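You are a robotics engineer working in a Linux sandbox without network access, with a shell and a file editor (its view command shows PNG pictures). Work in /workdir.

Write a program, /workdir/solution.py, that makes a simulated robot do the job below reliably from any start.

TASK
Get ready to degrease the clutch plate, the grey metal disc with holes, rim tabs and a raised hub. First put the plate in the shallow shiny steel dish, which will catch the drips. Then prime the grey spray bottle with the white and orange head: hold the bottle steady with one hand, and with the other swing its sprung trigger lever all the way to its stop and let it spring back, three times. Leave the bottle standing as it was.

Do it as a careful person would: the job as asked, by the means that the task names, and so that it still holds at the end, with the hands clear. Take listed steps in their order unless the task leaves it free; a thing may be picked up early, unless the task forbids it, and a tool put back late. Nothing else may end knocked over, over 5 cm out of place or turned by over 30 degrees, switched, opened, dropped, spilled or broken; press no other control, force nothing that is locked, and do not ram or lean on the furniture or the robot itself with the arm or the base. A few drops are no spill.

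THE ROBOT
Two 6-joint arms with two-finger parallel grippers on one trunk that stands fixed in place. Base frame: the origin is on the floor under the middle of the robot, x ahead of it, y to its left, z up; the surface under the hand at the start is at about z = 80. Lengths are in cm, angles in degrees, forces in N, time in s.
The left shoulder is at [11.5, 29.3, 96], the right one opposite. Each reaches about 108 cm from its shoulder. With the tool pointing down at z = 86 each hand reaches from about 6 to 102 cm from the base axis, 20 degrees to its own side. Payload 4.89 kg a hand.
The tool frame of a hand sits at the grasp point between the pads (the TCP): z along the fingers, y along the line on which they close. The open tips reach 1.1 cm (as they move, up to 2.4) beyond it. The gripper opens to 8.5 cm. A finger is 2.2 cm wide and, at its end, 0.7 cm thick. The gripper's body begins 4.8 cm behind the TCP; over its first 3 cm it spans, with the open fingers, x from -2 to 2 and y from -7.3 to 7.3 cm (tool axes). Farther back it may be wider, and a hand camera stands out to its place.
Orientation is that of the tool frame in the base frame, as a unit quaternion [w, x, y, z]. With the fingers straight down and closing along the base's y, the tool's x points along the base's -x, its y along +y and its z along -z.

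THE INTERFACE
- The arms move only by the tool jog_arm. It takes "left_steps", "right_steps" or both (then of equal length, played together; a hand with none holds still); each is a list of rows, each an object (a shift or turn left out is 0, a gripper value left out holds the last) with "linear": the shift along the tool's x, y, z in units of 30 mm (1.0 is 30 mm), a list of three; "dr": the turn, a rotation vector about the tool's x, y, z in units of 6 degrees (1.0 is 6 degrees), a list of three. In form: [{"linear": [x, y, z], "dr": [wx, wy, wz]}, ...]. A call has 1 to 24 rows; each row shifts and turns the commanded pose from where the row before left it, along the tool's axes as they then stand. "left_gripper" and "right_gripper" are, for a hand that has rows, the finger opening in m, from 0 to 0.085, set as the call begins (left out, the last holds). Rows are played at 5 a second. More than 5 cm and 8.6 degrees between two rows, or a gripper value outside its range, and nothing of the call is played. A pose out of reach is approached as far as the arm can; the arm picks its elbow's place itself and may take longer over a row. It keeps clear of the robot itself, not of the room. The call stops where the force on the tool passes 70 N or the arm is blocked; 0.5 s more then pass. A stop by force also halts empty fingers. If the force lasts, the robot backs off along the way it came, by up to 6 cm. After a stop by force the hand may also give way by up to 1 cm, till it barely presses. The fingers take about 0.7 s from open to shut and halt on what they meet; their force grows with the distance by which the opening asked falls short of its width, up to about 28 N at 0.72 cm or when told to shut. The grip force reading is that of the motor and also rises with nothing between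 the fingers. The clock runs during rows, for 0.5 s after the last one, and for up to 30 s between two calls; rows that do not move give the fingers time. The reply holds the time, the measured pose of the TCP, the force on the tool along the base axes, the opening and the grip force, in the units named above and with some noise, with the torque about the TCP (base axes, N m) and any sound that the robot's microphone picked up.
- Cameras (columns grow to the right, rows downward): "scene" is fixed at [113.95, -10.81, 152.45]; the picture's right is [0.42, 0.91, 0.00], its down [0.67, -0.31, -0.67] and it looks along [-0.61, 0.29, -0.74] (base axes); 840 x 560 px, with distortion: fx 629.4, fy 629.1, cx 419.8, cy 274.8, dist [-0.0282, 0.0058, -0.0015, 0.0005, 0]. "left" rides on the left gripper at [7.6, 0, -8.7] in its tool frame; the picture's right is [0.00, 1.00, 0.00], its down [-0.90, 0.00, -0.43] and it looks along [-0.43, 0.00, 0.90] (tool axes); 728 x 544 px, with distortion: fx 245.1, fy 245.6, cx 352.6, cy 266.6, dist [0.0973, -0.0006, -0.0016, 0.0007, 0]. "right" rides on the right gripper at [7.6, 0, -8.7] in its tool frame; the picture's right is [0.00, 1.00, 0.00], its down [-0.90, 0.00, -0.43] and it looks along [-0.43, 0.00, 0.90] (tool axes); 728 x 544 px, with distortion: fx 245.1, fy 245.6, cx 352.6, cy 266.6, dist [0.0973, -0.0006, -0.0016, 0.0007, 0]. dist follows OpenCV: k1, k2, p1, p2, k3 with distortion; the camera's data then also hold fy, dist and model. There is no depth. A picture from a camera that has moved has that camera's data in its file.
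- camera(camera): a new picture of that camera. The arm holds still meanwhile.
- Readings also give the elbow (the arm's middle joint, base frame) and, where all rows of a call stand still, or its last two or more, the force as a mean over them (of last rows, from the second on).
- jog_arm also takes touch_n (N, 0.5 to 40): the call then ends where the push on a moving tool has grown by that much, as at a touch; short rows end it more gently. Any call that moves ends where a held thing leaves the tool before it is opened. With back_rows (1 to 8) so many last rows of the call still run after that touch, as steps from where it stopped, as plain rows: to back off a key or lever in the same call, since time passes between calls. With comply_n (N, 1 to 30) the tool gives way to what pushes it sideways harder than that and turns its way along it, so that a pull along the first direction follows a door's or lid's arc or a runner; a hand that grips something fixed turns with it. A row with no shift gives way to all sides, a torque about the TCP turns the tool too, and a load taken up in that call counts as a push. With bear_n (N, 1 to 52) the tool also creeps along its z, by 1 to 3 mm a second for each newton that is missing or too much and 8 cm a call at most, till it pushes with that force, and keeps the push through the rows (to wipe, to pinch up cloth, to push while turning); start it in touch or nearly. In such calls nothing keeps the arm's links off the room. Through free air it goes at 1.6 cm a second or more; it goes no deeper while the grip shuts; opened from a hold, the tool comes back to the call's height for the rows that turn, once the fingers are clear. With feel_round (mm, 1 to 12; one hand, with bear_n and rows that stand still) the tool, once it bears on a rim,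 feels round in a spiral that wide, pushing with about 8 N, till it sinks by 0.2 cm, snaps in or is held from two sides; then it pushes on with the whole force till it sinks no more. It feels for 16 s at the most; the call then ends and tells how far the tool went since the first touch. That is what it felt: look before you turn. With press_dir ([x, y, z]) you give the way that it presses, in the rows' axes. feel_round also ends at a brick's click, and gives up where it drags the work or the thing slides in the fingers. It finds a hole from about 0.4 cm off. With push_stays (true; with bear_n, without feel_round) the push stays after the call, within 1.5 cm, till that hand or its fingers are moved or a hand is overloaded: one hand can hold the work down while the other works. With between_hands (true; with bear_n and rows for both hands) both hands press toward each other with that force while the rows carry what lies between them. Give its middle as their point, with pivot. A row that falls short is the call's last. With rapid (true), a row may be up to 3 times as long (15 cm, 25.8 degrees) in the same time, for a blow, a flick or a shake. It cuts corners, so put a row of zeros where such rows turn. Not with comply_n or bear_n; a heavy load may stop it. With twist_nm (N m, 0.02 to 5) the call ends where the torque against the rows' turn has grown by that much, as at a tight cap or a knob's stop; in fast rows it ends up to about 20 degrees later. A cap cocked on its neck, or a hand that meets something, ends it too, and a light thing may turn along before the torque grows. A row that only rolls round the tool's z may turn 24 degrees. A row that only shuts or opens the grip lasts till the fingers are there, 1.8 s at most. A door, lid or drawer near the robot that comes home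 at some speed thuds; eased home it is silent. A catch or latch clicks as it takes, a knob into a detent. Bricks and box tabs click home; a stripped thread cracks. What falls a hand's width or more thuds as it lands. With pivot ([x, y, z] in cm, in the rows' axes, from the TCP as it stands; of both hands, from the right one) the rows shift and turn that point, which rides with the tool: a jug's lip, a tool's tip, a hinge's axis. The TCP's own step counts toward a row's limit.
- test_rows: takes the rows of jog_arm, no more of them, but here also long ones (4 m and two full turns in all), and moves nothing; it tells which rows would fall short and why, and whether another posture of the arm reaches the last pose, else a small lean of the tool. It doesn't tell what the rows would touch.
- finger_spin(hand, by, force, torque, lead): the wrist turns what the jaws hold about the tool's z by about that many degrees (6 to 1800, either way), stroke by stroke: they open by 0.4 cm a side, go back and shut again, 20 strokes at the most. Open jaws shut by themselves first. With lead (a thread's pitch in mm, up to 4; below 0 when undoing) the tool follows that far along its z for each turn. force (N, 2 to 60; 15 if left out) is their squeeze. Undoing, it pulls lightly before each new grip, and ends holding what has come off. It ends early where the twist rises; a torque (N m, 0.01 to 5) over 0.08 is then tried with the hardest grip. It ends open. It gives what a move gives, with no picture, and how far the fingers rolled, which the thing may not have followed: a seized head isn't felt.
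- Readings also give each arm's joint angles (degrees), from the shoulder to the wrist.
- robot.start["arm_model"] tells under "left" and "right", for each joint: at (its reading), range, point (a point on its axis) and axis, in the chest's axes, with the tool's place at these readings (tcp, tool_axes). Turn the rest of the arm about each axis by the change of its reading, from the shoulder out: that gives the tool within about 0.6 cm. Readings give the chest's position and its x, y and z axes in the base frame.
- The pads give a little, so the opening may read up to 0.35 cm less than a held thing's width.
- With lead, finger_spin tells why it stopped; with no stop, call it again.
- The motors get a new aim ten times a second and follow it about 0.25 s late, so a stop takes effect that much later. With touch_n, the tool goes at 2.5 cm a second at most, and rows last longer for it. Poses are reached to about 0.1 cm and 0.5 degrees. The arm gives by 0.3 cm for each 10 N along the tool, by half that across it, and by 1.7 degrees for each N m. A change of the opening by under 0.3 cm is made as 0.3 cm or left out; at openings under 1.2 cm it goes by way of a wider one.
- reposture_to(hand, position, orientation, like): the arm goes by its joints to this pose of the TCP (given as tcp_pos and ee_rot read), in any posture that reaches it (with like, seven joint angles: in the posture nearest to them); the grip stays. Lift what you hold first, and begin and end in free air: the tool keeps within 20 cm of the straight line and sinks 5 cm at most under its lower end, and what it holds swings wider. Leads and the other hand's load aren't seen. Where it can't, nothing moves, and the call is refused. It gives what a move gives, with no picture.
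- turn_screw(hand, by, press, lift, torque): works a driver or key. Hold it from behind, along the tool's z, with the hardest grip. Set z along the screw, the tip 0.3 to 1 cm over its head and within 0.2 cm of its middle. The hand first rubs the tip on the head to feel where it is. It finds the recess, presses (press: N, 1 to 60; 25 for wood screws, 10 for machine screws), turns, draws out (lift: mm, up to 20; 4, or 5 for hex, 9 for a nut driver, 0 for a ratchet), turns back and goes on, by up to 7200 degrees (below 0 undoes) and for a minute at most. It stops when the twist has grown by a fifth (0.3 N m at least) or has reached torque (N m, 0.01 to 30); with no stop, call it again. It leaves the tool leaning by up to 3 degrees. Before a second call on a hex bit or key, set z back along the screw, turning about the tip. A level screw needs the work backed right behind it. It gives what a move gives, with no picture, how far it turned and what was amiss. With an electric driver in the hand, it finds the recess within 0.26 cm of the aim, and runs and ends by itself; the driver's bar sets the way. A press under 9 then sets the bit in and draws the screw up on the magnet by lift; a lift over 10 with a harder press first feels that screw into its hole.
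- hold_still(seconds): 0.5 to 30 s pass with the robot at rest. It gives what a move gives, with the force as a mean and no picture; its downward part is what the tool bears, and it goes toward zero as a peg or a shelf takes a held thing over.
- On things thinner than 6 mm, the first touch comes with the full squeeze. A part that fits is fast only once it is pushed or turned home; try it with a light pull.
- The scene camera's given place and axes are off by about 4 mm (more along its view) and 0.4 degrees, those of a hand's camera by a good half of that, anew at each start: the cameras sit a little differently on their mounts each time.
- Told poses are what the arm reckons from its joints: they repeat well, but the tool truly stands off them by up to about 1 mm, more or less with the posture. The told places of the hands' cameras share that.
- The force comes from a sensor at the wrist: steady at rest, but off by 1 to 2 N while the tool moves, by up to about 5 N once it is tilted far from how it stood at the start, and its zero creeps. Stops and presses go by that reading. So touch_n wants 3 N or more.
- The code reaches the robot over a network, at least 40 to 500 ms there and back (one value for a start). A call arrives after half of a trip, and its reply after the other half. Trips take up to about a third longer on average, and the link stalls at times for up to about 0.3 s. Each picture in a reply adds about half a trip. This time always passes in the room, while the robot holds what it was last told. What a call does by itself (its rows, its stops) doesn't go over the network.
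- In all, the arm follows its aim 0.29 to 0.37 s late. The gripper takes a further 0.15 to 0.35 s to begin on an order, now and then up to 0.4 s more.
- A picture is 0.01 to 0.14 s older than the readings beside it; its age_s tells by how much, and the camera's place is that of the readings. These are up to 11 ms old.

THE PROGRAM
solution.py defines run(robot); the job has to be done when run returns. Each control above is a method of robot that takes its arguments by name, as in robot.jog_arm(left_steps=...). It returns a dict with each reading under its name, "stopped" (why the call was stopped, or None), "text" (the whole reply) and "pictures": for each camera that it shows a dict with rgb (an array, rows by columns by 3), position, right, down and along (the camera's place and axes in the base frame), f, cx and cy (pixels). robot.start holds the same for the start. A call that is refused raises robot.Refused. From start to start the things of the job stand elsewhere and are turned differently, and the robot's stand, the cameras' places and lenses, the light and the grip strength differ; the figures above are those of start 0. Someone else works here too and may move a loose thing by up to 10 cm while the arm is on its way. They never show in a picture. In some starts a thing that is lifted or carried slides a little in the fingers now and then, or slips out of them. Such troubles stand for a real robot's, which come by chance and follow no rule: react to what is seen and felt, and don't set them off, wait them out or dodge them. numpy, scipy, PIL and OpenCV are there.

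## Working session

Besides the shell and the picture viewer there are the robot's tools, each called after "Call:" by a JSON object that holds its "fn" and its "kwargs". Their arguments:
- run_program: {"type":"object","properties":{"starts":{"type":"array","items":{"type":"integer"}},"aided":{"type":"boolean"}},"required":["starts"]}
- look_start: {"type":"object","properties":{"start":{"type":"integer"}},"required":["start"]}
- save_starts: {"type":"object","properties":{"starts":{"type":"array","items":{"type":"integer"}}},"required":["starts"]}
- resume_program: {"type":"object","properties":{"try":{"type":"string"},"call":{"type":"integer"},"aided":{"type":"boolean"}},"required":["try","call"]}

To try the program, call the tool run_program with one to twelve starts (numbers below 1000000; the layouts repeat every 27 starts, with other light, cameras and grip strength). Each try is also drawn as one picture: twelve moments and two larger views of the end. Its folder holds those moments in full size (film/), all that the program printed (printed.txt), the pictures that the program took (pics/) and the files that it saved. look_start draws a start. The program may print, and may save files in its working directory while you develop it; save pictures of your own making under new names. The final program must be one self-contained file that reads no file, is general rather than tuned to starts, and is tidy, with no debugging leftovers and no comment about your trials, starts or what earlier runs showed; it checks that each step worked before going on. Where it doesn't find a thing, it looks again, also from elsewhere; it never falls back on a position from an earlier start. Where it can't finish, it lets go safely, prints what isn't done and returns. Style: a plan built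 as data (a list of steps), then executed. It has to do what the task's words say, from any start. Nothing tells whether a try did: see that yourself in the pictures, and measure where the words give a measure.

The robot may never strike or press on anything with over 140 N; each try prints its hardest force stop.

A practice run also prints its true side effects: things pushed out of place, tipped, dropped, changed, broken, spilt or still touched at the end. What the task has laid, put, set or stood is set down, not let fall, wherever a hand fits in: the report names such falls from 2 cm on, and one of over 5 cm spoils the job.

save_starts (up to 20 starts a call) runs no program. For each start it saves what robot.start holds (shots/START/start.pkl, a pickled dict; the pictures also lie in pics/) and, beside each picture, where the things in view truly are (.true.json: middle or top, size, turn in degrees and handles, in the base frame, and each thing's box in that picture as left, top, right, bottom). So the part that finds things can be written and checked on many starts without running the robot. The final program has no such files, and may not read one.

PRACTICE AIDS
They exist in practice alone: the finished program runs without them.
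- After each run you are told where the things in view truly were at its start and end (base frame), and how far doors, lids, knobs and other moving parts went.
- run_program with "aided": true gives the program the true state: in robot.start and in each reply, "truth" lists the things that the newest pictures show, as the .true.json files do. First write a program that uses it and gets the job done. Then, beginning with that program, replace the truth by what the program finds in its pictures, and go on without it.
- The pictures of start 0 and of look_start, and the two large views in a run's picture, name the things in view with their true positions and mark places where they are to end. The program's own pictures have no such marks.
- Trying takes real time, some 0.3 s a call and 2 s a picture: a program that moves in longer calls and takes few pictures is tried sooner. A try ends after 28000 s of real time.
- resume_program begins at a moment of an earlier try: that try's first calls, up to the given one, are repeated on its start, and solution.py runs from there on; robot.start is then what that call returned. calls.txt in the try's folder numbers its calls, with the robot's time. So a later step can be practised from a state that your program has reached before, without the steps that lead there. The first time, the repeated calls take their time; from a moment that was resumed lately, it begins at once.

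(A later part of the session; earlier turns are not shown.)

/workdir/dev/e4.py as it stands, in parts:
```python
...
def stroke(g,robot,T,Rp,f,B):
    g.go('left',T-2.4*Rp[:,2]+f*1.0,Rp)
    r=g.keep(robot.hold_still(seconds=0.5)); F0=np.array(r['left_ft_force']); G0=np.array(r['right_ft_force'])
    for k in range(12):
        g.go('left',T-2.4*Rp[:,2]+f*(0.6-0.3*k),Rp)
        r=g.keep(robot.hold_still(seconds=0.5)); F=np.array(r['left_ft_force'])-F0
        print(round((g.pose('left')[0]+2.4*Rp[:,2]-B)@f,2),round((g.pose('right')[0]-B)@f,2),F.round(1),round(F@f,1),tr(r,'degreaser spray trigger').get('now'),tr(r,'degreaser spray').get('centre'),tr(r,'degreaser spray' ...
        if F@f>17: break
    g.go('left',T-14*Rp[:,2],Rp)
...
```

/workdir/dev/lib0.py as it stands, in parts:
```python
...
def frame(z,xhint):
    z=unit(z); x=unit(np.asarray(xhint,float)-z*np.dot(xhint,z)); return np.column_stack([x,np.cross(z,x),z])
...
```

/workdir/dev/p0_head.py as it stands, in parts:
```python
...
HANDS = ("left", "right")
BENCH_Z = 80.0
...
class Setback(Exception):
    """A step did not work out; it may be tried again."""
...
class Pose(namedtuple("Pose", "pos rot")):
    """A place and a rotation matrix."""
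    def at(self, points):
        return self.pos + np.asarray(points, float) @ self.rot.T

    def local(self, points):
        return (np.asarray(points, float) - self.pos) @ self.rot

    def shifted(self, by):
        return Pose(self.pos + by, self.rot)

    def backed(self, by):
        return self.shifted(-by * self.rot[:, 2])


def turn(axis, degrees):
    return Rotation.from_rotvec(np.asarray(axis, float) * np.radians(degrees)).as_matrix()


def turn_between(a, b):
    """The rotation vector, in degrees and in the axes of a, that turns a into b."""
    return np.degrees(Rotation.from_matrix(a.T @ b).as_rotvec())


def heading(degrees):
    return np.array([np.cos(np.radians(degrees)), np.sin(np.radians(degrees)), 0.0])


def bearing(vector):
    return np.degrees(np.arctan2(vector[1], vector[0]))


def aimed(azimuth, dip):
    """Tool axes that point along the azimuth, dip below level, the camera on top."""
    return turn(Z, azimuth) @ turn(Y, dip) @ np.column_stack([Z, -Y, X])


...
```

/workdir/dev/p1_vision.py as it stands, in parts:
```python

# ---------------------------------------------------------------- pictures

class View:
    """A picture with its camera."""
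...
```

View /workdir/pics/a.png

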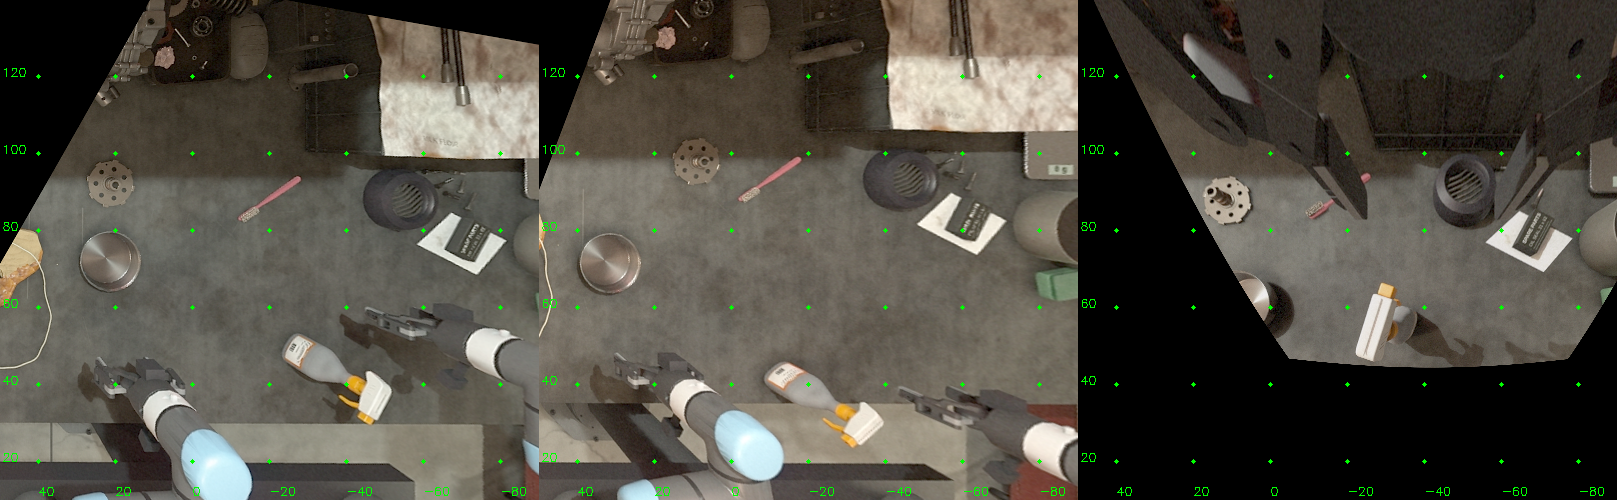

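```bash
cd /workdir/dev; cat > p2_arm.py <<'E'

# ---------------------------------------------------------------- arm model
# The sizes are those of the left arm; the right one is its mirror image.

MIRROR = np.diag([1.0, -1.0, 1.0])
SHOULDER = np.array([6.0, 42.0, 96.0])
UPPER_ARM, FOREARM, WRIST_OFFSET, WRIST_LINK, TOOL_LENGTH = 42.5, 39.2, 13.4, 10.0, 24.2
TOOL_AT_ZERO = np.column_stack([-X, -Z, -Y])
USABLE_JOINTS = np.array([[-160, 160], [-85, 105], [20, 156], [-58, 265], [16, 160], [-168, 168]])
POST, POST_RADIUS = np.array([-5.0, 0.0]), 3.0
GRIPPER_BALLS = np.array([[0, 0, -7, 3.0], [7.8, 0, -9.8, 2.6], [-4.2, 0, -10, 2.3],
                          [0, 4.8, -6, 2.3], [0, -4.8, -6, 2.3]])
FINGER_BALLS = np.array([[0, 3.8, -1, 2.0], [0, -3.8, -1, 2.0], [0, 0, 0.5, 2.0]])
BOTTLE_BALLS = np.array([[0, 0, 3, 4.6], [0, 0, 8, 4.4], [0, 0, 13, 3.0],
                         [-1.5, 0, 20, 3.0], [3, 0, 20.5, 3.0], [3, 0, 17, 2.4]])

Arm = namedtuple("Arm", "joints tool upper fore wrist gripper fingers")


def sided(hand, pose):
    return pose if hand == "left" else Pose(MIRROR @ pose.pos, MIRROR @ pose.rot @ MIRROR)


def other(hand):
    return HANDS[1 - HANDS.index(hand)]


def placed(balls, pose):
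    return np.column_stack([pose.at(balls[:, :3]), balls[:, 3]])


def gap(first, second):
    """The least clearance between two sets of balls (x, y, z, radius)."""
    apart = np.linalg.norm(first[:, None, :3] - second[None, :, :3], axis=2)
    return (apart - first[:, None, 3] - second[None, :, 3]).min()


def lowest(balls):
    return (balls[:, 2] - balls[:, 3]).min()


def joints_for(hand, pose):
    """The six joint angles that reach the pose with elbow and wrist as at the start, or None."""
    pos, rot = sided(hand, pose)
    wrist = pos - TOOL_LENGTH * rot[:, 2] - SHOULDER
    if np.hypot(*wrist[:2]) <= WRIST_OFFSET:
        return None
    out = np.sqrt(wrist[:2] @ wrist[:2] - WRIST_OFFSET ** 2)
    swing = bearing(wrist) + bearing((out, WRIST_OFFSET))
    rot = turn(Z, -swing) @ rot
    bend = np.degrees(np.arccos(np.clip(-rot[1, 2], -1, 1)))
    pitch = bearing((-rot[2, 2], -rot[0, 2]))
    out, up = np.array([out, wrist[2]]) - WRIST_LINK * heading(-pitch)[:2]
    cosine = (out ** 2 + up ** 2 - UPPER_ARM ** 2 - FOREARM ** 2) / (2 * UPPER_ARM * FOREARM)
    if abs(cosine) > 1:
        return None
    elbow = np.degrees(np.arccos(cosine))
    lift = bearing((up, out)) - bearing(UPPER_ARM * X + FOREARM * heading(elbow))
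    rest = (turn(Y, pitch) @ turn(X, bend)).T @ rot @ TOOL_AT_ZERO.T
    return np.array([-swing, lift, elbow, lift + elbow - pitch, bend, bearing(rest[0, [0, 2]])])


def arm_at(hand, joints):
    """The arm at these joint angles, its parts as sets of balls."""
    def rods(*parts):
        balls = np.vstack([np.column_stack([np.linspace(a, b, n), np.full(n, r)]) for a, b, r, n in parts])
        return balls if hand == "left" else balls * [1, -1, 1, 1]

    base = turn(Z, -joints[0])
    side = base[:, 1]
    elbow = SHOULDER + UPPER_ARM * (base @ turn(Y, joints[1]))[:, 2]
    first = elbow + FOREARM * (base @ turn(Y, joints[1] + joints[2]))[:, 2]
    pitched = base @ turn(Y, joints[1] + joints[2] - joints[3])
    second = first - WRIST_OFFSET * side
    third = second + WRIST_LINK * pitched[:, 0]
    rot = pitched @ turn(X, joints[4]) @ turn(Y, joints[5]) @ TOOL_AT_ZERO
    tool = sided(hand, Pose(third + TOOL_LENGTH * rot[:, 2], rot))
    return Arm(joints, tool,
               rods((SHOULDER - 14 * Z, SHOULDER, 7.0, 3), (SHOULDER, SHOULDER - 15 * side, 6.5, 4),
                    (SHOULDER - 13.8 * side, elbow - 13.8 * side, 5.5, 10), (elbow - 15 * side, elbow, 6.2, 4)),
               rods((elbow - 0.7 * side, first - 0.7 * side, 4.5, 11)),
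               rods((first + 2 * side, second, 4.5, 5), (second - 2 * pitched[:, 0], third, 4.5, 4)),
               np.vstack([rods((third - 2 * rot[:, 2], third + 13.7 * rot[:, 2], 4.5, 5)),
                          placed(GRIPPER_BALLS, tool)]),
               placed(FINGER_BALLS, tool))


def body(arm):
    return np.vstack([arm.upper, arm.fore, arm.wrist, arm.gripper])


def usable(arm):
    """Whether the arm is off its limits and clear of itself, the post and the bench's clutter."""
    balls = body(arm)
    low = balls[balls[:, 2] - balls[:, 3] < BENCH_Z + 35]
    return bool(np.all((arm.joints > USABLE_JOINTS[:, 0]) & (arm.joints < USABLE_JOINTS[:, 1]))
                and min(lowest(arm.wrist), lowest(arm.gripper)) > BENCH_Z + 5
                and (np.linalg.norm(balls[:, :2] - POST, axis=1) - balls[:, 3]).min() > POST_RADIUS + 3
                and not np.any((low[:, 0] + low[:, 3] > 93) & (low[:, 1] < -15))
                and gap(np.vstack([arm.wrist, arm.gripper, arm.fingers]), arm.upper) > 2
                and gap(np.vstack([arm.gripper, arm.fingers]), arm.fore) > 1)


def reach(hand, poses):
    """The arm at each of the poses, or None if one is not usable or the wrist would have to flip."""
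    arms = []
    for pose in poses:
        joints = joints_for(hand, pose)
        if joints is None or (arms and np.abs(joints - arms[-1].joints).max() > 90):
            return None
        arms.append(arm_at(hand, joints))
        if not usable(arms[-1]):
            return None
    return arms


def strain(arms):
    """A cost for coming near a straight elbow, a straight wrist or a joint's limit."""
    joints = np.array([arm.joints for arm in arms])
    room = np.minimum(joints - USABLE_JOINTS[:, 0], USABLE_JOINTS[:, 1] - joints).min(0)
    return float(np.maximum(12 - room, 0).sum())


def line(start, goal, step=4.0, step_turn=7.0):
    """The poses after start on the straight way to goal."""
    twist = turn_between(start.rot, goal.rot)
    count = max(np.linalg.norm(goal.pos - start.pos) / step, np.linalg.norm(twist) / step_turn, 1)
    count = int(np.ceil(count - 1e-6))
    return [Pose(start.pos + (goal.pos - start.pos) * part, start.rot @ turn(twist, part))
            for part in np.arange(1, count + 1) / count]


def sweep(hand, start, goal):
    """The poses after start on the way by the joints to goal, or None."""
    ends = [joints_for(hand, pose) for pose in (start, goal)]
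    if any(end is None for end in ends):
        return None
    marks = [arm_at(hand, joints).tool for joints in np.linspace(*ends, 21)]
    rows = max(max(np.linalg.norm(b.pos - a.pos) / 4.0, np.linalg.norm(turn_between(a.rot, b.rot)) / 7.0)
               for a, b in zip(marks, marks[1:]))
    return [arm_at(hand, joints).tool for joints in np.linspace(*ends, int(20 * rows) + 2)[1:]]


def route(hand, start, goal, other_arm, bottle):
    """Legs of poses from start to goal that keep clear of the other arm and the bottle, or None.

    While the bottle's place is not known, the hand stays above its height.
    """
    def raised(pose, height):
        return pose.shifted(max(height - pose.pos[2], 0) * Z)

    def free(arm):
        moving = np.vstack([arm.fore, arm.wrist, arm.gripper, arm.fingers])
        off_bottle = lowest(moving) - BENCH_Z - 23 if bottle is None else gap(moving, placed(BOTTLE_BALLS, bottle))
        return (off_bottle > 2 and lowest(arm.fingers) > BENCH_Z + 4
                and gap(np.vstack([arm.upper, moving]), np.vstack([body(other_arm), other_arm.fingers])) > 2.5)

    for vias, height in product(([], [lookout(hand, 0)], [lookout(hand, 1)]), BENCH_Z + np.array([26, 18, 34, 42, 0])):
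        stops = [raised(start, height), *vias, raised(goal, height)]
        legs = [line(start, stops[0]), *(sweep(hand, a, b) for a, b in zip(stops, stops[1:])), line(stops[-1], goal)]
        arms = all(legs) and reach(hand, [pose for leg in legs for pose in leg])
        if arms and all(free(arm) for arm in arms):
            return legs
    return None


LOOKOUTS = [((48, 36, 122), -55, 50), ((66, 28, 120), -75, 60), ((40, 20, 118), -40, 45), ((72, 24, 118), -115, 55)]


def lookout(hand, number):
    """A pose high over the hand's own side from which its camera overlooks the bench."""
    place, azimuth, dip = LOOKOUTS[number]
    return sided(hand, Pose(np.array(place, float), aimed(azimuth, dip)))


# ---------------------------------------------------------------- driving the robot

class Rig:
    """The robot with its newest readings."""

    def __init__(self, robot):
        self.robot = robot
        self.readings = dict(robot.start)

    def call(self, control, **arguments):
        try:
            reply = getattr(self.robot, control)(**arguments)
        except self.robot.Refused as refusal:
            raise Setback(f"{control} was refused: {refusal}") from refusal
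        self.readings.update(reply)
        return reply

    def pose(self, hand):
        w, x, y, z = self.readings[f"{hand}_ee_rot"]
        return Pose(np.array(self.readings[f"{hand}_tcp_pos"], float), Rotation.from_quat([x, y, z, w]).as_matrix())

    def arm(self, hand):
        return arm_at(hand, np.delete(self.readings[f"{hand}_joint angles"], 2))

    def width(self, hand):
        return self.readings[f"{hand}_gripper_width"]

    def force(self, hand):
        """The force on the hand, as a mean at rest."""
        return np.array(self.call("hold_still", seconds=0.5)[f"{hand}_ft_force"], float)

    def look(self, camera):
        return View(self.call("camera", camera=camera)["pictures"][camera], fixed=camera == "scene")

    def follow(self, hand, poses, **options):
        """Play the poses as rows; gives the reason if the robot stopped on the way."""
        rows = [{"linear": (a.local(b.pos) / 3).tolist(), "dr": (turn_between(a.rot, b.rot) / 6).tolist()}
                for a, b in zip([self.pose(hand), *poses], poses)]
        for first in range(0, len(rows), 24):
            stopped = self.call("jog_arm", **{f"{hand}_steps": rows[first:first + 24]}, **options)["stopped"]
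            if stopped:
                return stopped
        return None

    def slide(self, hand, goal, step=3.0, **options):
        return self.follow(hand, line(self.pose(hand), goal, step), **options)

    def nudge(self, hand, by, step=1.0, **options):
        return self.slide(hand, self.pose(hand).shifted(by), step, **options)

    def arrive(self, hand, goal, step=3.0, **options):
        """Go straight to goal, or raise a setback."""
        for _ in range(3):
            stopped = self.slide(hand, goal, step, **options)
            if stopped:
                raise Setback(f"the {hand} hand was {stopped}")
            now = self.pose(hand)
            if np.linalg.norm(now.pos - goal.pos) < 0.25 and np.linalg.norm(turn_between(now.rot, goal.rot)) < 1.5:
                return
        raise Setback(f"the {hand} hand falls short of its aim")

    def travel(self, hand, goal, bottle):
        legs = route(hand, self.pose(hand), goal, self.arm(other(hand)), bottle)
        if legs is None:
            raise Setback(f"there is no free way for the {hand} hand")
        for leg in legs:
            now = self.pose(hand)
            if np.linalg.norm(now.pos - leg[-1].pos) > 0.3 or np.linalg.norm(turn_between(now.rot, leg[-1].rot)) > 1.5:
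                stopped = self.follow(hand, leg[:-1] + leg[-1:])
                if stopped:
                    raise Setback(f"the {hand} hand was {stopped}")
                if np.linalg.norm(self.pose(hand).pos - leg[-1].pos) > 0.5:
                    self.arrive(hand, leg[-1])

    def set_fingers(self, hand, opening):
        """Open or shut the fingers and wait for them; gives the width they came to."""
        self.call("jog_arm", **{f"{hand}_steps": [{"linear": [0, 0, 0]}] * 3, f"{hand}_gripper": opening / 100})
        return self.width(hand)

E
cat > p3_grips.py <<'E'

# ---------------------------------------------------------------- choosing grips

STANDOFF = 9.0
CARRY_HEIGHT = 4.9
SEAT_HEIGHT = 1.9
TRIGGER_FACE = np.array([4.6, 0.0, 16.4])
TRIGGER_TRAVEL = 1.45

Grip = namedtuple("Grip", "hand tool opening widths", defaults=(0.0, None))


def tool_on(point, rot, contact):
    """The tool's pose with these axes that brings a point of the tool to the given point."""
    return Pose(np.asarray(point, float) - rot @ contact, rot)


def compose(frame, pose):
    return Pose(frame.at(pose.pos), frame.rot @ pose.rot)


def relative(frame, pose):
    return Pose(frame.local(pose.pos), frame.rot.T @ pose.rot)


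def bottle_room(arms, bottle):
    return min(gap(np.vstack([body(arm), arm.fingers]), placed(BOTTLE_BALLS, bottle)) for arm in arms)


def choose_plate_grip(plate, dish, bottle):
    """The most upright grip on the hub that also reaches the dish, well clear of the bottle."""
    lean = np.cross(Z, plate.rot[:, 2])
    options = []
    for hand, dip, azimuth in product(HANDS, (90, 80, 100, 70, 110, 60, 50), range(0, 360, 15)):
        tilt = abs(dip - 90)
        hub = (1.7 + 0.5 * np.sin(np.radians(tilt))) * Z
        level = tool_on(hub, aimed(azimuth, dip), 1.5 * Z)
        tool = compose(Pose(plate.pos, turn(lean, np.degrees(1))), level)
        lifted, over, seated = (level.shifted([*place[:2], BENCH_Z + height]) for place, height in
                                ((plate.pos, CARRY_HEIGHT), (dish.pos, CARRY_HEIGHT), (dish.pos, SEAT_HEIGHT)))
        arms = reach(hand, [tool.backed(STANDOFF), tool, lifted, *line(lifted, over, 8), seated, seated.backed(STANDOFF)])
        if arms and bottle_room(arms, bottle) > 1.5:
            cost = tilt + strain(arms) + 3 * max(12 - bottle_room(arms, bottle), 0) + abs(arms[0].joints[5]) / 30
            options.append((cost, Grip(hand, tool, 7.0, (2.2, 3.6))))
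    if not options:
        raise Setback("no hand reaches both the plate and the dish")
    return min(options, key=lambda option: option[0])[1]


def holding_grips(hand):
    """(cost, grip) in the bottle's frame: round the neck from behind, else on the head's flanks."""
    for azimuth in range(-50, 51, 10):
        yield abs(azimuth) / 2, Grip(hand, tool_on(14.4 * Z, aimed(azimuth, 18), 0.8 * Z), 6.0, (2.5, 4.0))
    for dip, roll in product((90, 70, 50, 35), (180, 0)):
        tool = tool_on([-0.8, 0, 20.9], aimed(0, dip) @ turn(Z, roll), 1.2 * Z)
        yield 50 + (90 - dip) / 10, Grip(hand, tool, 6.0, (2.0, 2.8))


def pressing_grips(hand):
    """(cost, grip) in the bottle's frame: the shut fingertips' upper edge on the trigger's face."""
    for azimuth, dip in product(range(-50, 51, 10), (25, 15, 35)):
        edge = np.array([1.1, -0.45 * np.clip(azimuth / 30, -1, 1), 2.4])
        yield abs(azimuth) * 0.8 + abs(dip - 25) / 4, Grip(hand, tool_on(TRIGGER_FACE, aimed(180 + azimuth, dip), edge))


def choose_priming_grips(bottle):
    """The best (holding grip, pressing grip) in the bottle's frame for which both arms have a way."""
    def reachable(grips, push):
        for cost, grip in grips:
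            tool = compose(bottle, grip.tool)
            arms = reach(grip.hand, [tool.backed(STANDOFF), tool.backed(STANDOFF / 2), tool.shifted(-push * bottle.rot[:, 0])])
            if arms:
                yield cost + strain(arms), grip, arms

    pairs = [(hold[0] + press[0], hold[1:], press[1:]) for hand in HANDS
             for hold, press in product(reachable(holding_grips(hand), 0), reachable(pressing_grips(other(hand)), 2))]
    for _, (hold, hold_arms), (press, press_arms) in sorted(pairs, key=lambda pair: pair[0]):
        parked = reach(hold.hand, [lookout(hold.hand, 0)])[0]
        if (min(gap(body(a), body(b)) for a, b in product(hold_arms, press_arms)) > 2.5
                and route(press.hand, lookout(press.hand, 0), press_arms[0].tool, parked, bottle)
                and route(hold.hand, parked.tool, hold_arms[0].tool, press_arms[0], bottle)):
            return hold, press
    raise Setback("the two hands cannot both reach the bottle")

E
cat > t_plan.py <<'E'
import os,json,pickle,time,sys
exec(open('p0_head.py').read()+open('p1_vision.py').read()+open('p2_arm.py').read()+open('p3_grips.py').read())
np.set_printoptions(precision=0,suppress=True,linewidth=170)
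def desc(g):
    z=g.tool.rot[:,2]; return '%s az%+4.0f dip%3.0f'%(g.hand[0],bearing(z),np.degrees(np.arcsin(min(1,-z[2]))))
if __name__=='__main__':
  for k in range(4): a=reach('left',[lookout('left',k)]); print(a and a[0].joints, a and gap(body(a[0]),body(reach('right',[lookout('right',k)])[0])))
  for s in range(27):
    T={}
    for c in ['scene','left','right']:
        for t in json.load(open(f'../shots/{s}/pics/000_{c}.true.json'))['things']: T.setdefault(t['name'],t)
    b=T['degreaser spray']; B=Pose(np.array(b['centre'][:2]+[80])-0.95*heading(b['yaw']+180),turn(Z,b['yaw']+180))
    P,D=(Pose(np.array(T[n]['centre'][:2]+[80]),np.eye(3)) for n in('clutch plate','bolt dish'))
    t0=time.time(); g=choose_plate_grip(P,D,B); t1=time.time()
    ok=route(g.hand,lookout(g.hand,0),g.tool.backed(STANDOFF),reach(other(g.hand),[lookout(other(g.hand),0)])[0],B) is not None
    try:
        h,p=choose_priming_grips(B); o=desc(h)+' q5 %3.0f '%joints_for(h.hand,compose(B,h.tool))[4]+desc(p._replace(tool=Pose(p.tool.pos,turn(Z,180)@p.tool.rot)))+' q5 %3.0f'%joints_for(p.hand,compose(B,p.tool))[4]
    except Setback as e: o=str(e)
    print(s,desc(g),'cam%+4.0f'%bearing(g.tool.rot[:,0]),ok,'|',B.pos[:2],(b['yaw']+360)%360-180,o,'%.1f %.1f'%(t1-t0,time.time()-t1))
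E
python3 t_plan.py
```

```text
[-35. -25. 106.  81.  50.  90.] 26.663713940131725
[-11.   8.  78.  88.  60.  94.] 41.58043483381617
[ -7. -41. 129. 122.  59. 143.] 33.500207078122365
[-6. 34. 42. 55. 61. 53.] 41.18710328316009
0 l az+165 dip 90 cam+165 True | [48.  6.] 47.0 r az +20 dip 18 q5  46 l az  -0 dip 25 q5  48 0.9 0.2
1 l az  -0 dip 70 cam+180 True | [ 47. -21.] 91.0 r az  +0 dip 18 q5  29 l az  -0 dip 25 q5  35 0.4 0.3
2 l az -15 dip 70 cam+165 True | [ 44. -10.] 128.0 r az  +0 dip 18 q5  42 l az -10 dip 35 q5  63 0.3 0.3
3 l az+165 dip 90 cam+165 True | [48. 13.] 149.0 r az  +0 dip 18 q5  38 l az -30 dip 35 q5  37 1.1 0.3
4 l az+150 dip 90 cam+150 True | [47. -2.] -48.0 l az -20 dip 18 q5  40 r az  -0 dip 25 q5  44 1.6 0.2
5 l az+180 dip 90 cam+180 True | [ 56. -21.] -11.0 l az  +0 dip 18 q5 130 r az -20 dip 35 q5  68 1.0 0.2
6 l az+150 dip 90 cam+150 True | [ 47. -27.] -143.0 l az  +0 dip 18 q5  27 r az +20 dip 25 q5  30 1.9 0.2
7 l az+165 dip 90 cam+165 True | [ 42. -13.] 150.0 r az  +0 dip 18 q5  58 l az +10 dip 35 q5 122 0.8 0.2
8 l az+150 dip 90 cam+150 True | [ 39. -17.] 115.0 r az  +0 dip 18 q5  42 l az -10 dip 35 q5  58 1.5 0.3
9 l az+165 dip 90 cam+165 True | [ 38. -24.] 127.0 r az  +0 dip 18 q5  57 l az +20 dip 35 q5 114 0.8 0.2
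10 l az+165 dip 90 cam+165 True | [53. 16.] -34.0 l az +50 dip 18 q5 137 r az -10 dip 25 q5  36 0.9 0.3
11 l az+180 dip 90 cam+180 True | [30. -7.] 131.0 r az  +0 dip 18 q5  39 l az +20 dip 35 q5 118 1.1 0.2
12 l az -75 dip 80 cam+105 True | [49. 11.] 68.0 r az +10 dip 18 q5  38 l az  -0 dip 25 q5  40 0.5 0.2
13 l az  -0 dip 80 cam+180 True | [ 51. -24.] 149.0 r az  +0 dip 18 q5  67 l az +10 dip 35 q5 119 0.5 0.2
14 l az -15 dip 80 cam+165 True | [43. -8.] -17.0 l az +10 dip 18 q5 138 r az  -0 dip 25 q5  66 0.4 0.4
15 l az+180 dip 90 cam+180 True | [ 52. -26.] 140.0 r az  +0 dip 18 q5  63 l az +20 dip 35 q5 120 0.7 0.3
16 l az+165 dip 90 cam+165 True | [ 48. -16.] 138.0 r az  +0 dip 18 q5  53 l az +20 dip 35 q5 115 1.5 0.3
17 l az-165 dip 80 cam-165 True | [48. -2.] -41.0 l az -30 dip 18 q5  36 r az  -0 dip 25 q5  48 1.4 0.2
18 l az -15 dip 80 cam+165 True | [ 44. -17.] -13.0 l az  +0 dip 18 q5 135 r az  -0 dip 25 q5  74 0.4 0.3
19 l az+150 dip 90 cam+150 True | [41. -6.] 155.0 r az  +0 dip 18 q5  55 l az  -0 dip 35 q5 113 1.8 0.3
20 l az+165 dip 90 cam+165 True | [ 56. -35.] -19.0 l az  +0 dip 50 q5 112 r az -50 dip 15 q5  51 0.9 0.4
21 l az+180 dip 90 cam+180 True | [47. -6.] 123.0 r az  +0 dip 18 q5  35 l az  -0 dip 35 q5  62 1.0 0.2
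22 l az -15 dip 70 cam+165 True | [ 45. -21.] 136.0 r az  +0 dip 18 q5  57 l az +20 dip 35 q5 118 0.4 0.3
23 r az +90 dip 70 cam -90 True | [53.  3.] 122.0 r az  +0 dip 18 q5  28 l az  -0 dip 35 q5  49 1.4 0.2
24 l az+180 dip 90 cam+180 True | [ 45. -24.] 129.0 r az  +0 dip 18 q5  56 l az -20 dip 35 q5  64 1.0 0.2
25 l az+180 dip 90 cam+180 True | [ 37. -23.] 108.0 r az  +0 dip 18 q5  46 l az  -0 dip 35 q5  66 1.0 0.2
26 l az+180 dip 90 cam+180 True | [36.  3.] 58.0 r az -40 dip 18 q5 127 l az  -0 dip 25 q5  39 0.9 0.4
```

```bash
cd /workdir; ls; ls dev; cat dev/p0_head.py dev/p1_vision.py
```

```text
dev
kin0.py
pics
runs
shots
solution.py
start0
tab.py
e1.py
e2.py
e3.py
e4.py
feas.py
feas2.py
kin.py
lib0.py
o0.txt
o1.txt
p0_head.py
p1_vision.py
p2_arm.py
p3_grips.py
t_plan.py
t_vis.py
viz.py
"""Put the clutch plate in the steel dish, then prime the spray bottle with two hands.

Lengths are in cm, angles in degrees, forces in N, all in the robot's base frame.
"""
from collections import namedtuple
from functools import cached_property
from itertools import product

import cv2
import numpy as np
from scipy.ndimage import map_coordinates, maximum_filter
from scipy.optimize import minimize
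from scipy.spatial.transform import Rotation

X, Y, Z = np.eye(3)
HANDS = ("left", "right")
BENCH_Z = 80.0
WORK_AREA = ((15.0, 120.0), (-60.0, 60.0))


class Setback(Exception):
    """A step did not work out; it may be tried again."""


# ---------------------------------------------------------------- geometry

class Pose(namedtuple("Pose", "pos rot")):
    """A place and a rotation matrix."""

    def at(self, points):
        return self.pos + np.asarray(points, float) @ self.rot.T

    def local(self, points):
        return (np.asarray(points, float) - self.pos) @ self.rot

    def shifted(self, by):
        return Pose(self.pos + by, self.rot)

    def backed(self, by):
        return self.shifted(-by * self.rot[:, 2])


def turn(axis, degrees):
    return Rotation.from_rotvec(np.asarray(axis, float) * np.radians(degrees)).as_matrix()


def turn_between(a, b):
    """The rotation vector, in degrees and in the axes of a, that turns a into b."""
    return np.degrees(Rotation.from_matrix(a.T @ b).as_rotvec())


def heading(degrees):
    return np.array([np.cos(np.radians(degrees)), np.sin(np.radians(degrees)), 0.0])


def bearing(vector):
    return np.degrees(np.arctan2(vector[1], vector[0]))


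def aimed(azimuth, dip):
    """Tool axes that point along the azimuth, dip below level, the camera on top."""
    return turn(Z, azimuth) @ turn(Y, dip) @ np.column_stack([Z, -Y, X])


def flat_distance(a, b):
    return float(np.hypot(*(a - b)[:2]))


def circle(radius, height, count, centre=(0.0, 0.0)):
    angle = np.arange(count) * 2 * np.pi / count
    return np.column_stack([centre[0] + radius * np.cos(angle),
                            centre[1] + radius * np.sin(angle), np.full(count, height)])


# ---------------------------------------------------------------- pictures

class View:
    """A picture with its camera."""

    def __init__(self, picture, fixed):
        self.rgb = np.asarray(picture["rgb"], np.float32)
        self.camera = Pose(np.asarray(picture["position"], float),
                           np.column_stack([picture["right"], picture["down"], picture["along"]]))
        self.focal = np.array([picture["f"], picture.get("fy", picture["f"])], float)
        self.centre = np.array([picture["cx"], picture["cy"]], float)
        self.dist = np.asarray(picture.get("dist", np.zeros(5)), float)
        self.fixed = fixed

    def pixels(self, points):
        local = self.camera.local(points)
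        depth = np.maximum(local[..., 2], 1e-3)
        x, y = np.clip(local[..., 0] / depth, -3, 3), np.clip(local[..., 1] / depth, -3, 3)
        k1, k2, p1, p2, k3 = self.dist
        r2 = x * x + y * y
        radial = 1 + r2 * (k1 + r2 * (k2 + r2 * k3))
        bent = np.stack([x * radial + 2 * p1 * x * y + p2 * (r2 + 2 * x * x),
                         y * radial + p1 * (r2 + 2 * y * y) + 2 * p2 * x * y], -1)
        return bent * self.focal + self.centre

    def ray(self, pixel):
        ideal = cv2.undistortPoints(np.reshape((pixel - self.centre) / self.focal, (1, 1, 2)),
                                    np.eye(3), self.dist)
        way = self.camera.rot @ np.append(ideal, 1.0)
        return way / np.linalg.norm(way)

    def on_level(self, pixel, height):
        """Where the pixel's ray comes down to this height, or None."""
        way = self.ray(pixel)
        if way[2] > -0.05 or height > self.camera.pos[2]:
            return None
        return self.camera.pos + way * (height - self.camera.pos[2]) / way[2]

    def shows(self, points):
        pixel = self.pixels(points)
        return np.all((pixel > 2) & (pixel < np.array(self.rgb.shape[1::-1]) - 3), axis=-1)

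    def doubt(self, point):
        """How far the camera's calibration may misplace this point."""
        distance = np.linalg.norm(point - self.camera.pos)
        return np.hypot(0.4, 0.007 * distance) if self.fixed else np.hypot(0.2, 0.006 * distance)

    @cached_property
    def edges(self):
        return edge_field(self.rgb)

    @cached_property
    def orange(self):
        red, green, blue = np.moveaxis(cv2.GaussianBlur(self.rgb, (0, 0), 0.6), -1, 0)
        hue = (green - blue) / np.maximum(red - blue, 1)
        return (ramp((red - blue) / (red + 6), 0.5, 0.72) * ramp(red, 18, 40)
                * ramp(hue, 0.3, 0.42) * ramp(hue, 0.92, 0.8))


def ramp(value, zero, one):
    return np.clip((value - zero) / (one - zero), 0, 1).astype(np.float32)


def edge_field(rgb):
    """Per pixel a complex number: twice the edge's direction, and near 1 on a clear edge."""
    level = np.sqrt(cv2.GaussianBlur(rgb, (0, 0), 0.8) + 4)
    slope = cv2.Sobel(level, cv2.CV_32F, 1, 0) + 1j * cv2.Sobel(level, cv2.CV_32F, 0, 1)
    energy = (np.abs(slope) ** 2).sum(-1)
    grain = np.median(energy[energy > 1e-9]) if energy.max() > 1e-9 else 1.0
    return (slope ** 2).sum(-1) / (energy + 6 * grain)


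# ---------------------------------------------------------------- plate and dish

class Outline:
    """The level circles that a round thing shows: (radius, height, centre, points) each."""

    def __init__(self, circles, period, needed):
        self.points = np.vstack([circle(r, z, n, c) for r, z, c, n in circles])
        self.normals = np.vstack([circle(1.0, 0.0, n) for _, _, _, n in circles])
        self.tangents = np.cross(Z, self.normals)
        self.spins = np.arange(0, period, 6.5) if period else [0.0]
        self.needed = needed

    def score(self, view, pose, used=slice(None)):
        """How well the picture's edges follow the circles, from about 0 to 1."""
        points, tangents = self.points[used], self.tangents[used]
        pixel = view.pixels(pose.at(points))
        step = (view.pixels(pose.at(points + 0.02 * tangents)) - pixel) @ [1, 1j]
        found = map_coordinates(view.edges, pixel.T[::-1], order=1)
        return float(np.mean(-(found * np.conj(step ** 2)).real / (np.abs(step) ** 2 + 1e-12)))

    def scan(self, view, area, height, cell):
        """The likeliest few level poses in the area, for a foot at this height."""
        xs, ys = (np.arange(low - 8, high + 8, cell) for low, high in area)
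        half = int(8 / cell)
        total = np.zeros((len(self.spins), len(ys), len(xs)), np.float32)
        for z in np.unique(self.points[:, 2]):
            grid = np.stack(np.broadcast_arrays(xs[None, :], ys[:, None], height + z), -1)
            seen = view.shows(grid)
            top = cv2.remap(view.rgb, view.pixels(grid).astype(np.float32), None, cv2.INTER_LINEAR)
            field = edge_field(top * seen[..., None]) * cv2.erode(seen.astype(np.uint8), np.ones((7, 7)))
            here = self.points[:, 2] == z
            for layer, spin in zip(total, self.spins):
                rot = turn(Z, spin)
                cells = np.round((self.points[here] @ rot.T)[:, :2] / cell).astype(int) + half
                kernel = np.zeros((2 * half + 1,) * 2, complex)
                np.add.at(kernel, (cells[:, 1], cells[:, 0]), (self.normals[here] @ rot.T @ [1, 1j, 0]) ** 2)
                for part in (np.real, np.imag):
                    layer += cv2.filter2D(part(field).astype(np.float32), -1, part(kernel).astype(np.float32),
                                          borderType=cv2.BORDER_CONSTANT)
        best = total.max(0)[half:-half, half:-half]
        peaks = np.argwhere(best == maximum_filter(best, int(2 / cell)))
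        peaks = sorted(peaks, key=lambda peak: -best[tuple(peak)])[:3]
        return [Pose(np.array([xs[c + half], ys[r + half], height]),
                     turn(Z, self.spins[total[:, r + half, c + half].argmax()])) for r, c in peaks]

    def fit(self, view, guess, free=False, used=slice(None)):
        """Polish a pose: its place and spin, and if free also its height and tilt."""
        def posed(v):
            v = np.append(v, np.zeros(6 - len(v)))
            return Pose(guess.pos + v[[0, 1, 3]], turn([v[4], v[5], 0], 15) @ guess.rot @ turn(Z, 15 * v[2]))

        count = 6 if free else 3 if len(self.spins) > 1 else 2
        simplex = np.vstack([np.zeros(count), 0.15 * np.eye(count)])
        result = minimize(lambda v: -self.score(view, posed(v), used), simplex[0], method="Nelder-Mead",
                          options={"initial_simplex": simplex, "xatol": 0.005, "fatol": 1e-3})
        return -result.fun, posed(result.x)

    def find(self, view, area=WORK_AREA, height=BENCH_Z, cell=0.2):
        """The best (score, pose) in the area."""
        return max((self.fit(view, guess) for guess in self.scan(view, area, height, cell)),
                   key=lambda found: found[0])


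PLATE = Outline([(5.7, 0.3, (0, 0), 72)]
                + [(0.6, 0.3, 3.75 * heading(k * 360 / 7), 16) for k in range(7)], 360 / 7, 0.4)
DISH = Outline([(7.3, 4.15, (0, 0), 120), (6.1, 1.3, (0, 0), 80)], 0, 0.4)


# ---------------------------------------------------------------- spray bottle
# Its frame: the origin under the neck, x along the nozzle, z up the neck.

def slab(profile, half_width):
    return np.array([(x, y, z) for x, z in profile for y in (-half_width, half_width)])


def drum(radius, low, high):
    return np.vstack([circle(radius, low, 20), circle(radius, high, 20)])


COLLAR = np.array([0.0, 0.0, 17.1])
UNDER_HEAD = [drum(1.62, 16.1, 18.1), drum(1.05, 18.1, 19.2),
              slab([(3.15, 19.9), (4.1, 20.1), (4.75, 17.4), (3.9, 17.4)], 0.55),
              slab([(4.75, 17.4), (3.9, 17.4), (3.9, 15.35), (4.45, 15.35)], 0.5)]
NOZZLE = [slab([(4.45, 20.65), (5.8, 20.65), (5.8, 22.1), (4.45, 22.1)], 0.75)]
HEAD = [slab([(4.35, 22.35), (4.35, 20.35), (1.2, 19.3), (-1.6, 19.2), (-2.9, 21.8), (-2.0, 22.2)], 1.2),
        slab([(-1.6, 19.2), (-3.4, 18.2), (-3.9, 18.7), (-2.9, 21.8)], 1.2)]


def match_head(view, pose, slack, detail):
    """Slide the head's drawn shape over the picture's orange parts.

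    Gives the orange area that it explains, the area that it expects, and the collar's pixel.
    """
    collar = pose.at(COLLAR)
    anchor = view.pixels(collar)
    zoom = detail * np.linalg.norm(collar - view.camera.pos) / view.focal[0]
    zoom /= np.sqrt(1 + np.sum(((anchor - view.centre) / view.focal) ** 2))
    eye = pose.local(view.camera.pos)
    layers = sorted([(eye[2] < 19.2, UNDER_HEAD, 1), (0.5, HEAD, 2), (eye[0] > 4.35, NOZZLE, 1)],
                    key=lambda layer: layer[0])
    shapes = [((view.pixels(pose.at(part)) - anchor) * zoom, ink) for _, parts, ink in layers for part in parts]
    corners = np.vstack([shape for shape, _ in shapes])
    low = np.floor(corners.min(0)) - detail
    size = np.minimum(corners.max(0) - low + detail, 40 * detail).astype(int)
    canvas = np.zeros(size[::-1], np.uint8)
    for shape, ink in shapes:
        cv2.fillConvexPoly(canvas, cv2.convexHull(np.int32((shape - low) * 16)), ink, shift=4)
    drawn = (canvas == 1).astype(np.float32)
    around = cv2.dilate(np.minimum(canvas, 1), np.ones((detail + 1,) * 2)) - cv2.dilate(drawn, np.ones((3, 3)))
    margin = int(slack * detail)
    corner = anchor + (low - margin) / zoom
    patch = cv2.warpAffine(view.orange, np.array([[1 / zoom, 0, corner[0]], [0, 1 / zoom, corner[1]]]),
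                           tuple(size + 2 * margin), flags=cv2.INTER_LINEAR | cv2.WARP_INVERSE_MAP)
    response = cv2.matchTemplate(patch, 2 * drawn - around, cv2.TM_CCORR) - drawn.sum()
    _, best, _, place = cv2.minMaxLoc(response)
    return best / detail ** 2, drawn.sum() / detail ** 2, anchor + (np.array(place) - margin) / zoom


def fit_bottle(views, guess, turns, slack, detail):
    """Try the turns about the collar in all views, then cross the rays: (quality, pose) or None."""
    collar = guess.at(COLLAR)
    views = [view for view in views if view.shows(collar)]
    weights = np.array([view.doubt(collar) ** -2 for view in views])
    trials = []
    for degrees in turns:
        rot = turn(Z, degrees) @ guess.rot
        matches = [match_head(view, Pose(collar - rot @ COLLAR, rot), slack, detail) for view in views]
        trials.append((sum(np.sqrt(w) * max(m[0], 0) for w, m in zip(weights, matches)), rot, matches))
    _, rot, matches = max(trials, key=lambda trial: trial[0])
    normal, target, qualities = 1e-4 * np.eye(3), np.zeros(3), []
    for view, weight, (explained, expected, pixel) in zip(views, weights, matches):
        quality = explained / max(expected, 4.0)
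        if quality > 0.2:
            way = view.ray(pixel)
            across = weight * quality * (np.eye(3) - np.outer(way, way))
            normal, target = normal + across, target + across @ (view.camera.pos - collar)
            qualities.append(quality)
    if not qualities:
        return None
    collar = collar + np.append(np.linalg.solve(normal[:2, :2], target[:2]), 0)
    return sum(qualities), Pose(collar - rot @ COLLAR, rot)


def polish_bottle(views, guess):
    found = (0.0, guess)
    for turns, slack, detail in ((range(-36, 37, 6), 2.5, 6), (range(-8, 9, 2), 1.5, 10), (range(-2, 3), 1.5, 14)):
        found = found and fit_bottle(views, found[1], turns, slack, detail)
    return found


STANDING = (np.eye(3), BENCH_Z + COLLAR[2])
LYING = [(turn(X, side * 95), BENCH_Z + 1.8) for side in (1, -1)]


def find_bottle(views, attitudes):
    """Search all orange patches for the spray head: the best (quality, pose), or None."""
    guesses = []
    for view, (rot, height) in product(views, attitudes):
        _, _, stats, centres = cv2.connectedComponentsWithStats((view.orange > 0.5).astype(np.uint8))
        for pixel, area in zip(centres[1:], stats[1:, cv2.CC_STAT_AREA]):
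            point = view.on_level(pixel, height)
            if point is None or not all(low < v < high for v, (low, high) in zip(point, WORK_AREA)):
                continue
            if 0.7 < area * (np.linalg.norm(point - view.camera.pos) / view.focal[0]) ** 2 < 60:
                guesses.append(fit_bottle([view], Pose(point - rot @ COLLAR, rot), range(0, 360, 20), 5, 4))
    guesses = sorted(filter(None, guesses), key=lambda found: -found[0])[:6]
    fits = [fit_bottle(views, pose, range(0, 360, 15), 3, 4) for _, pose in guesses]
    fits = sorted(filter(None, fits), key=lambda found: -found[0])[:3]
    return max(filter(None, (polish_bottle(views, pose) for _, pose in fits)),
               key=lambda found: found[0], default=None)
```

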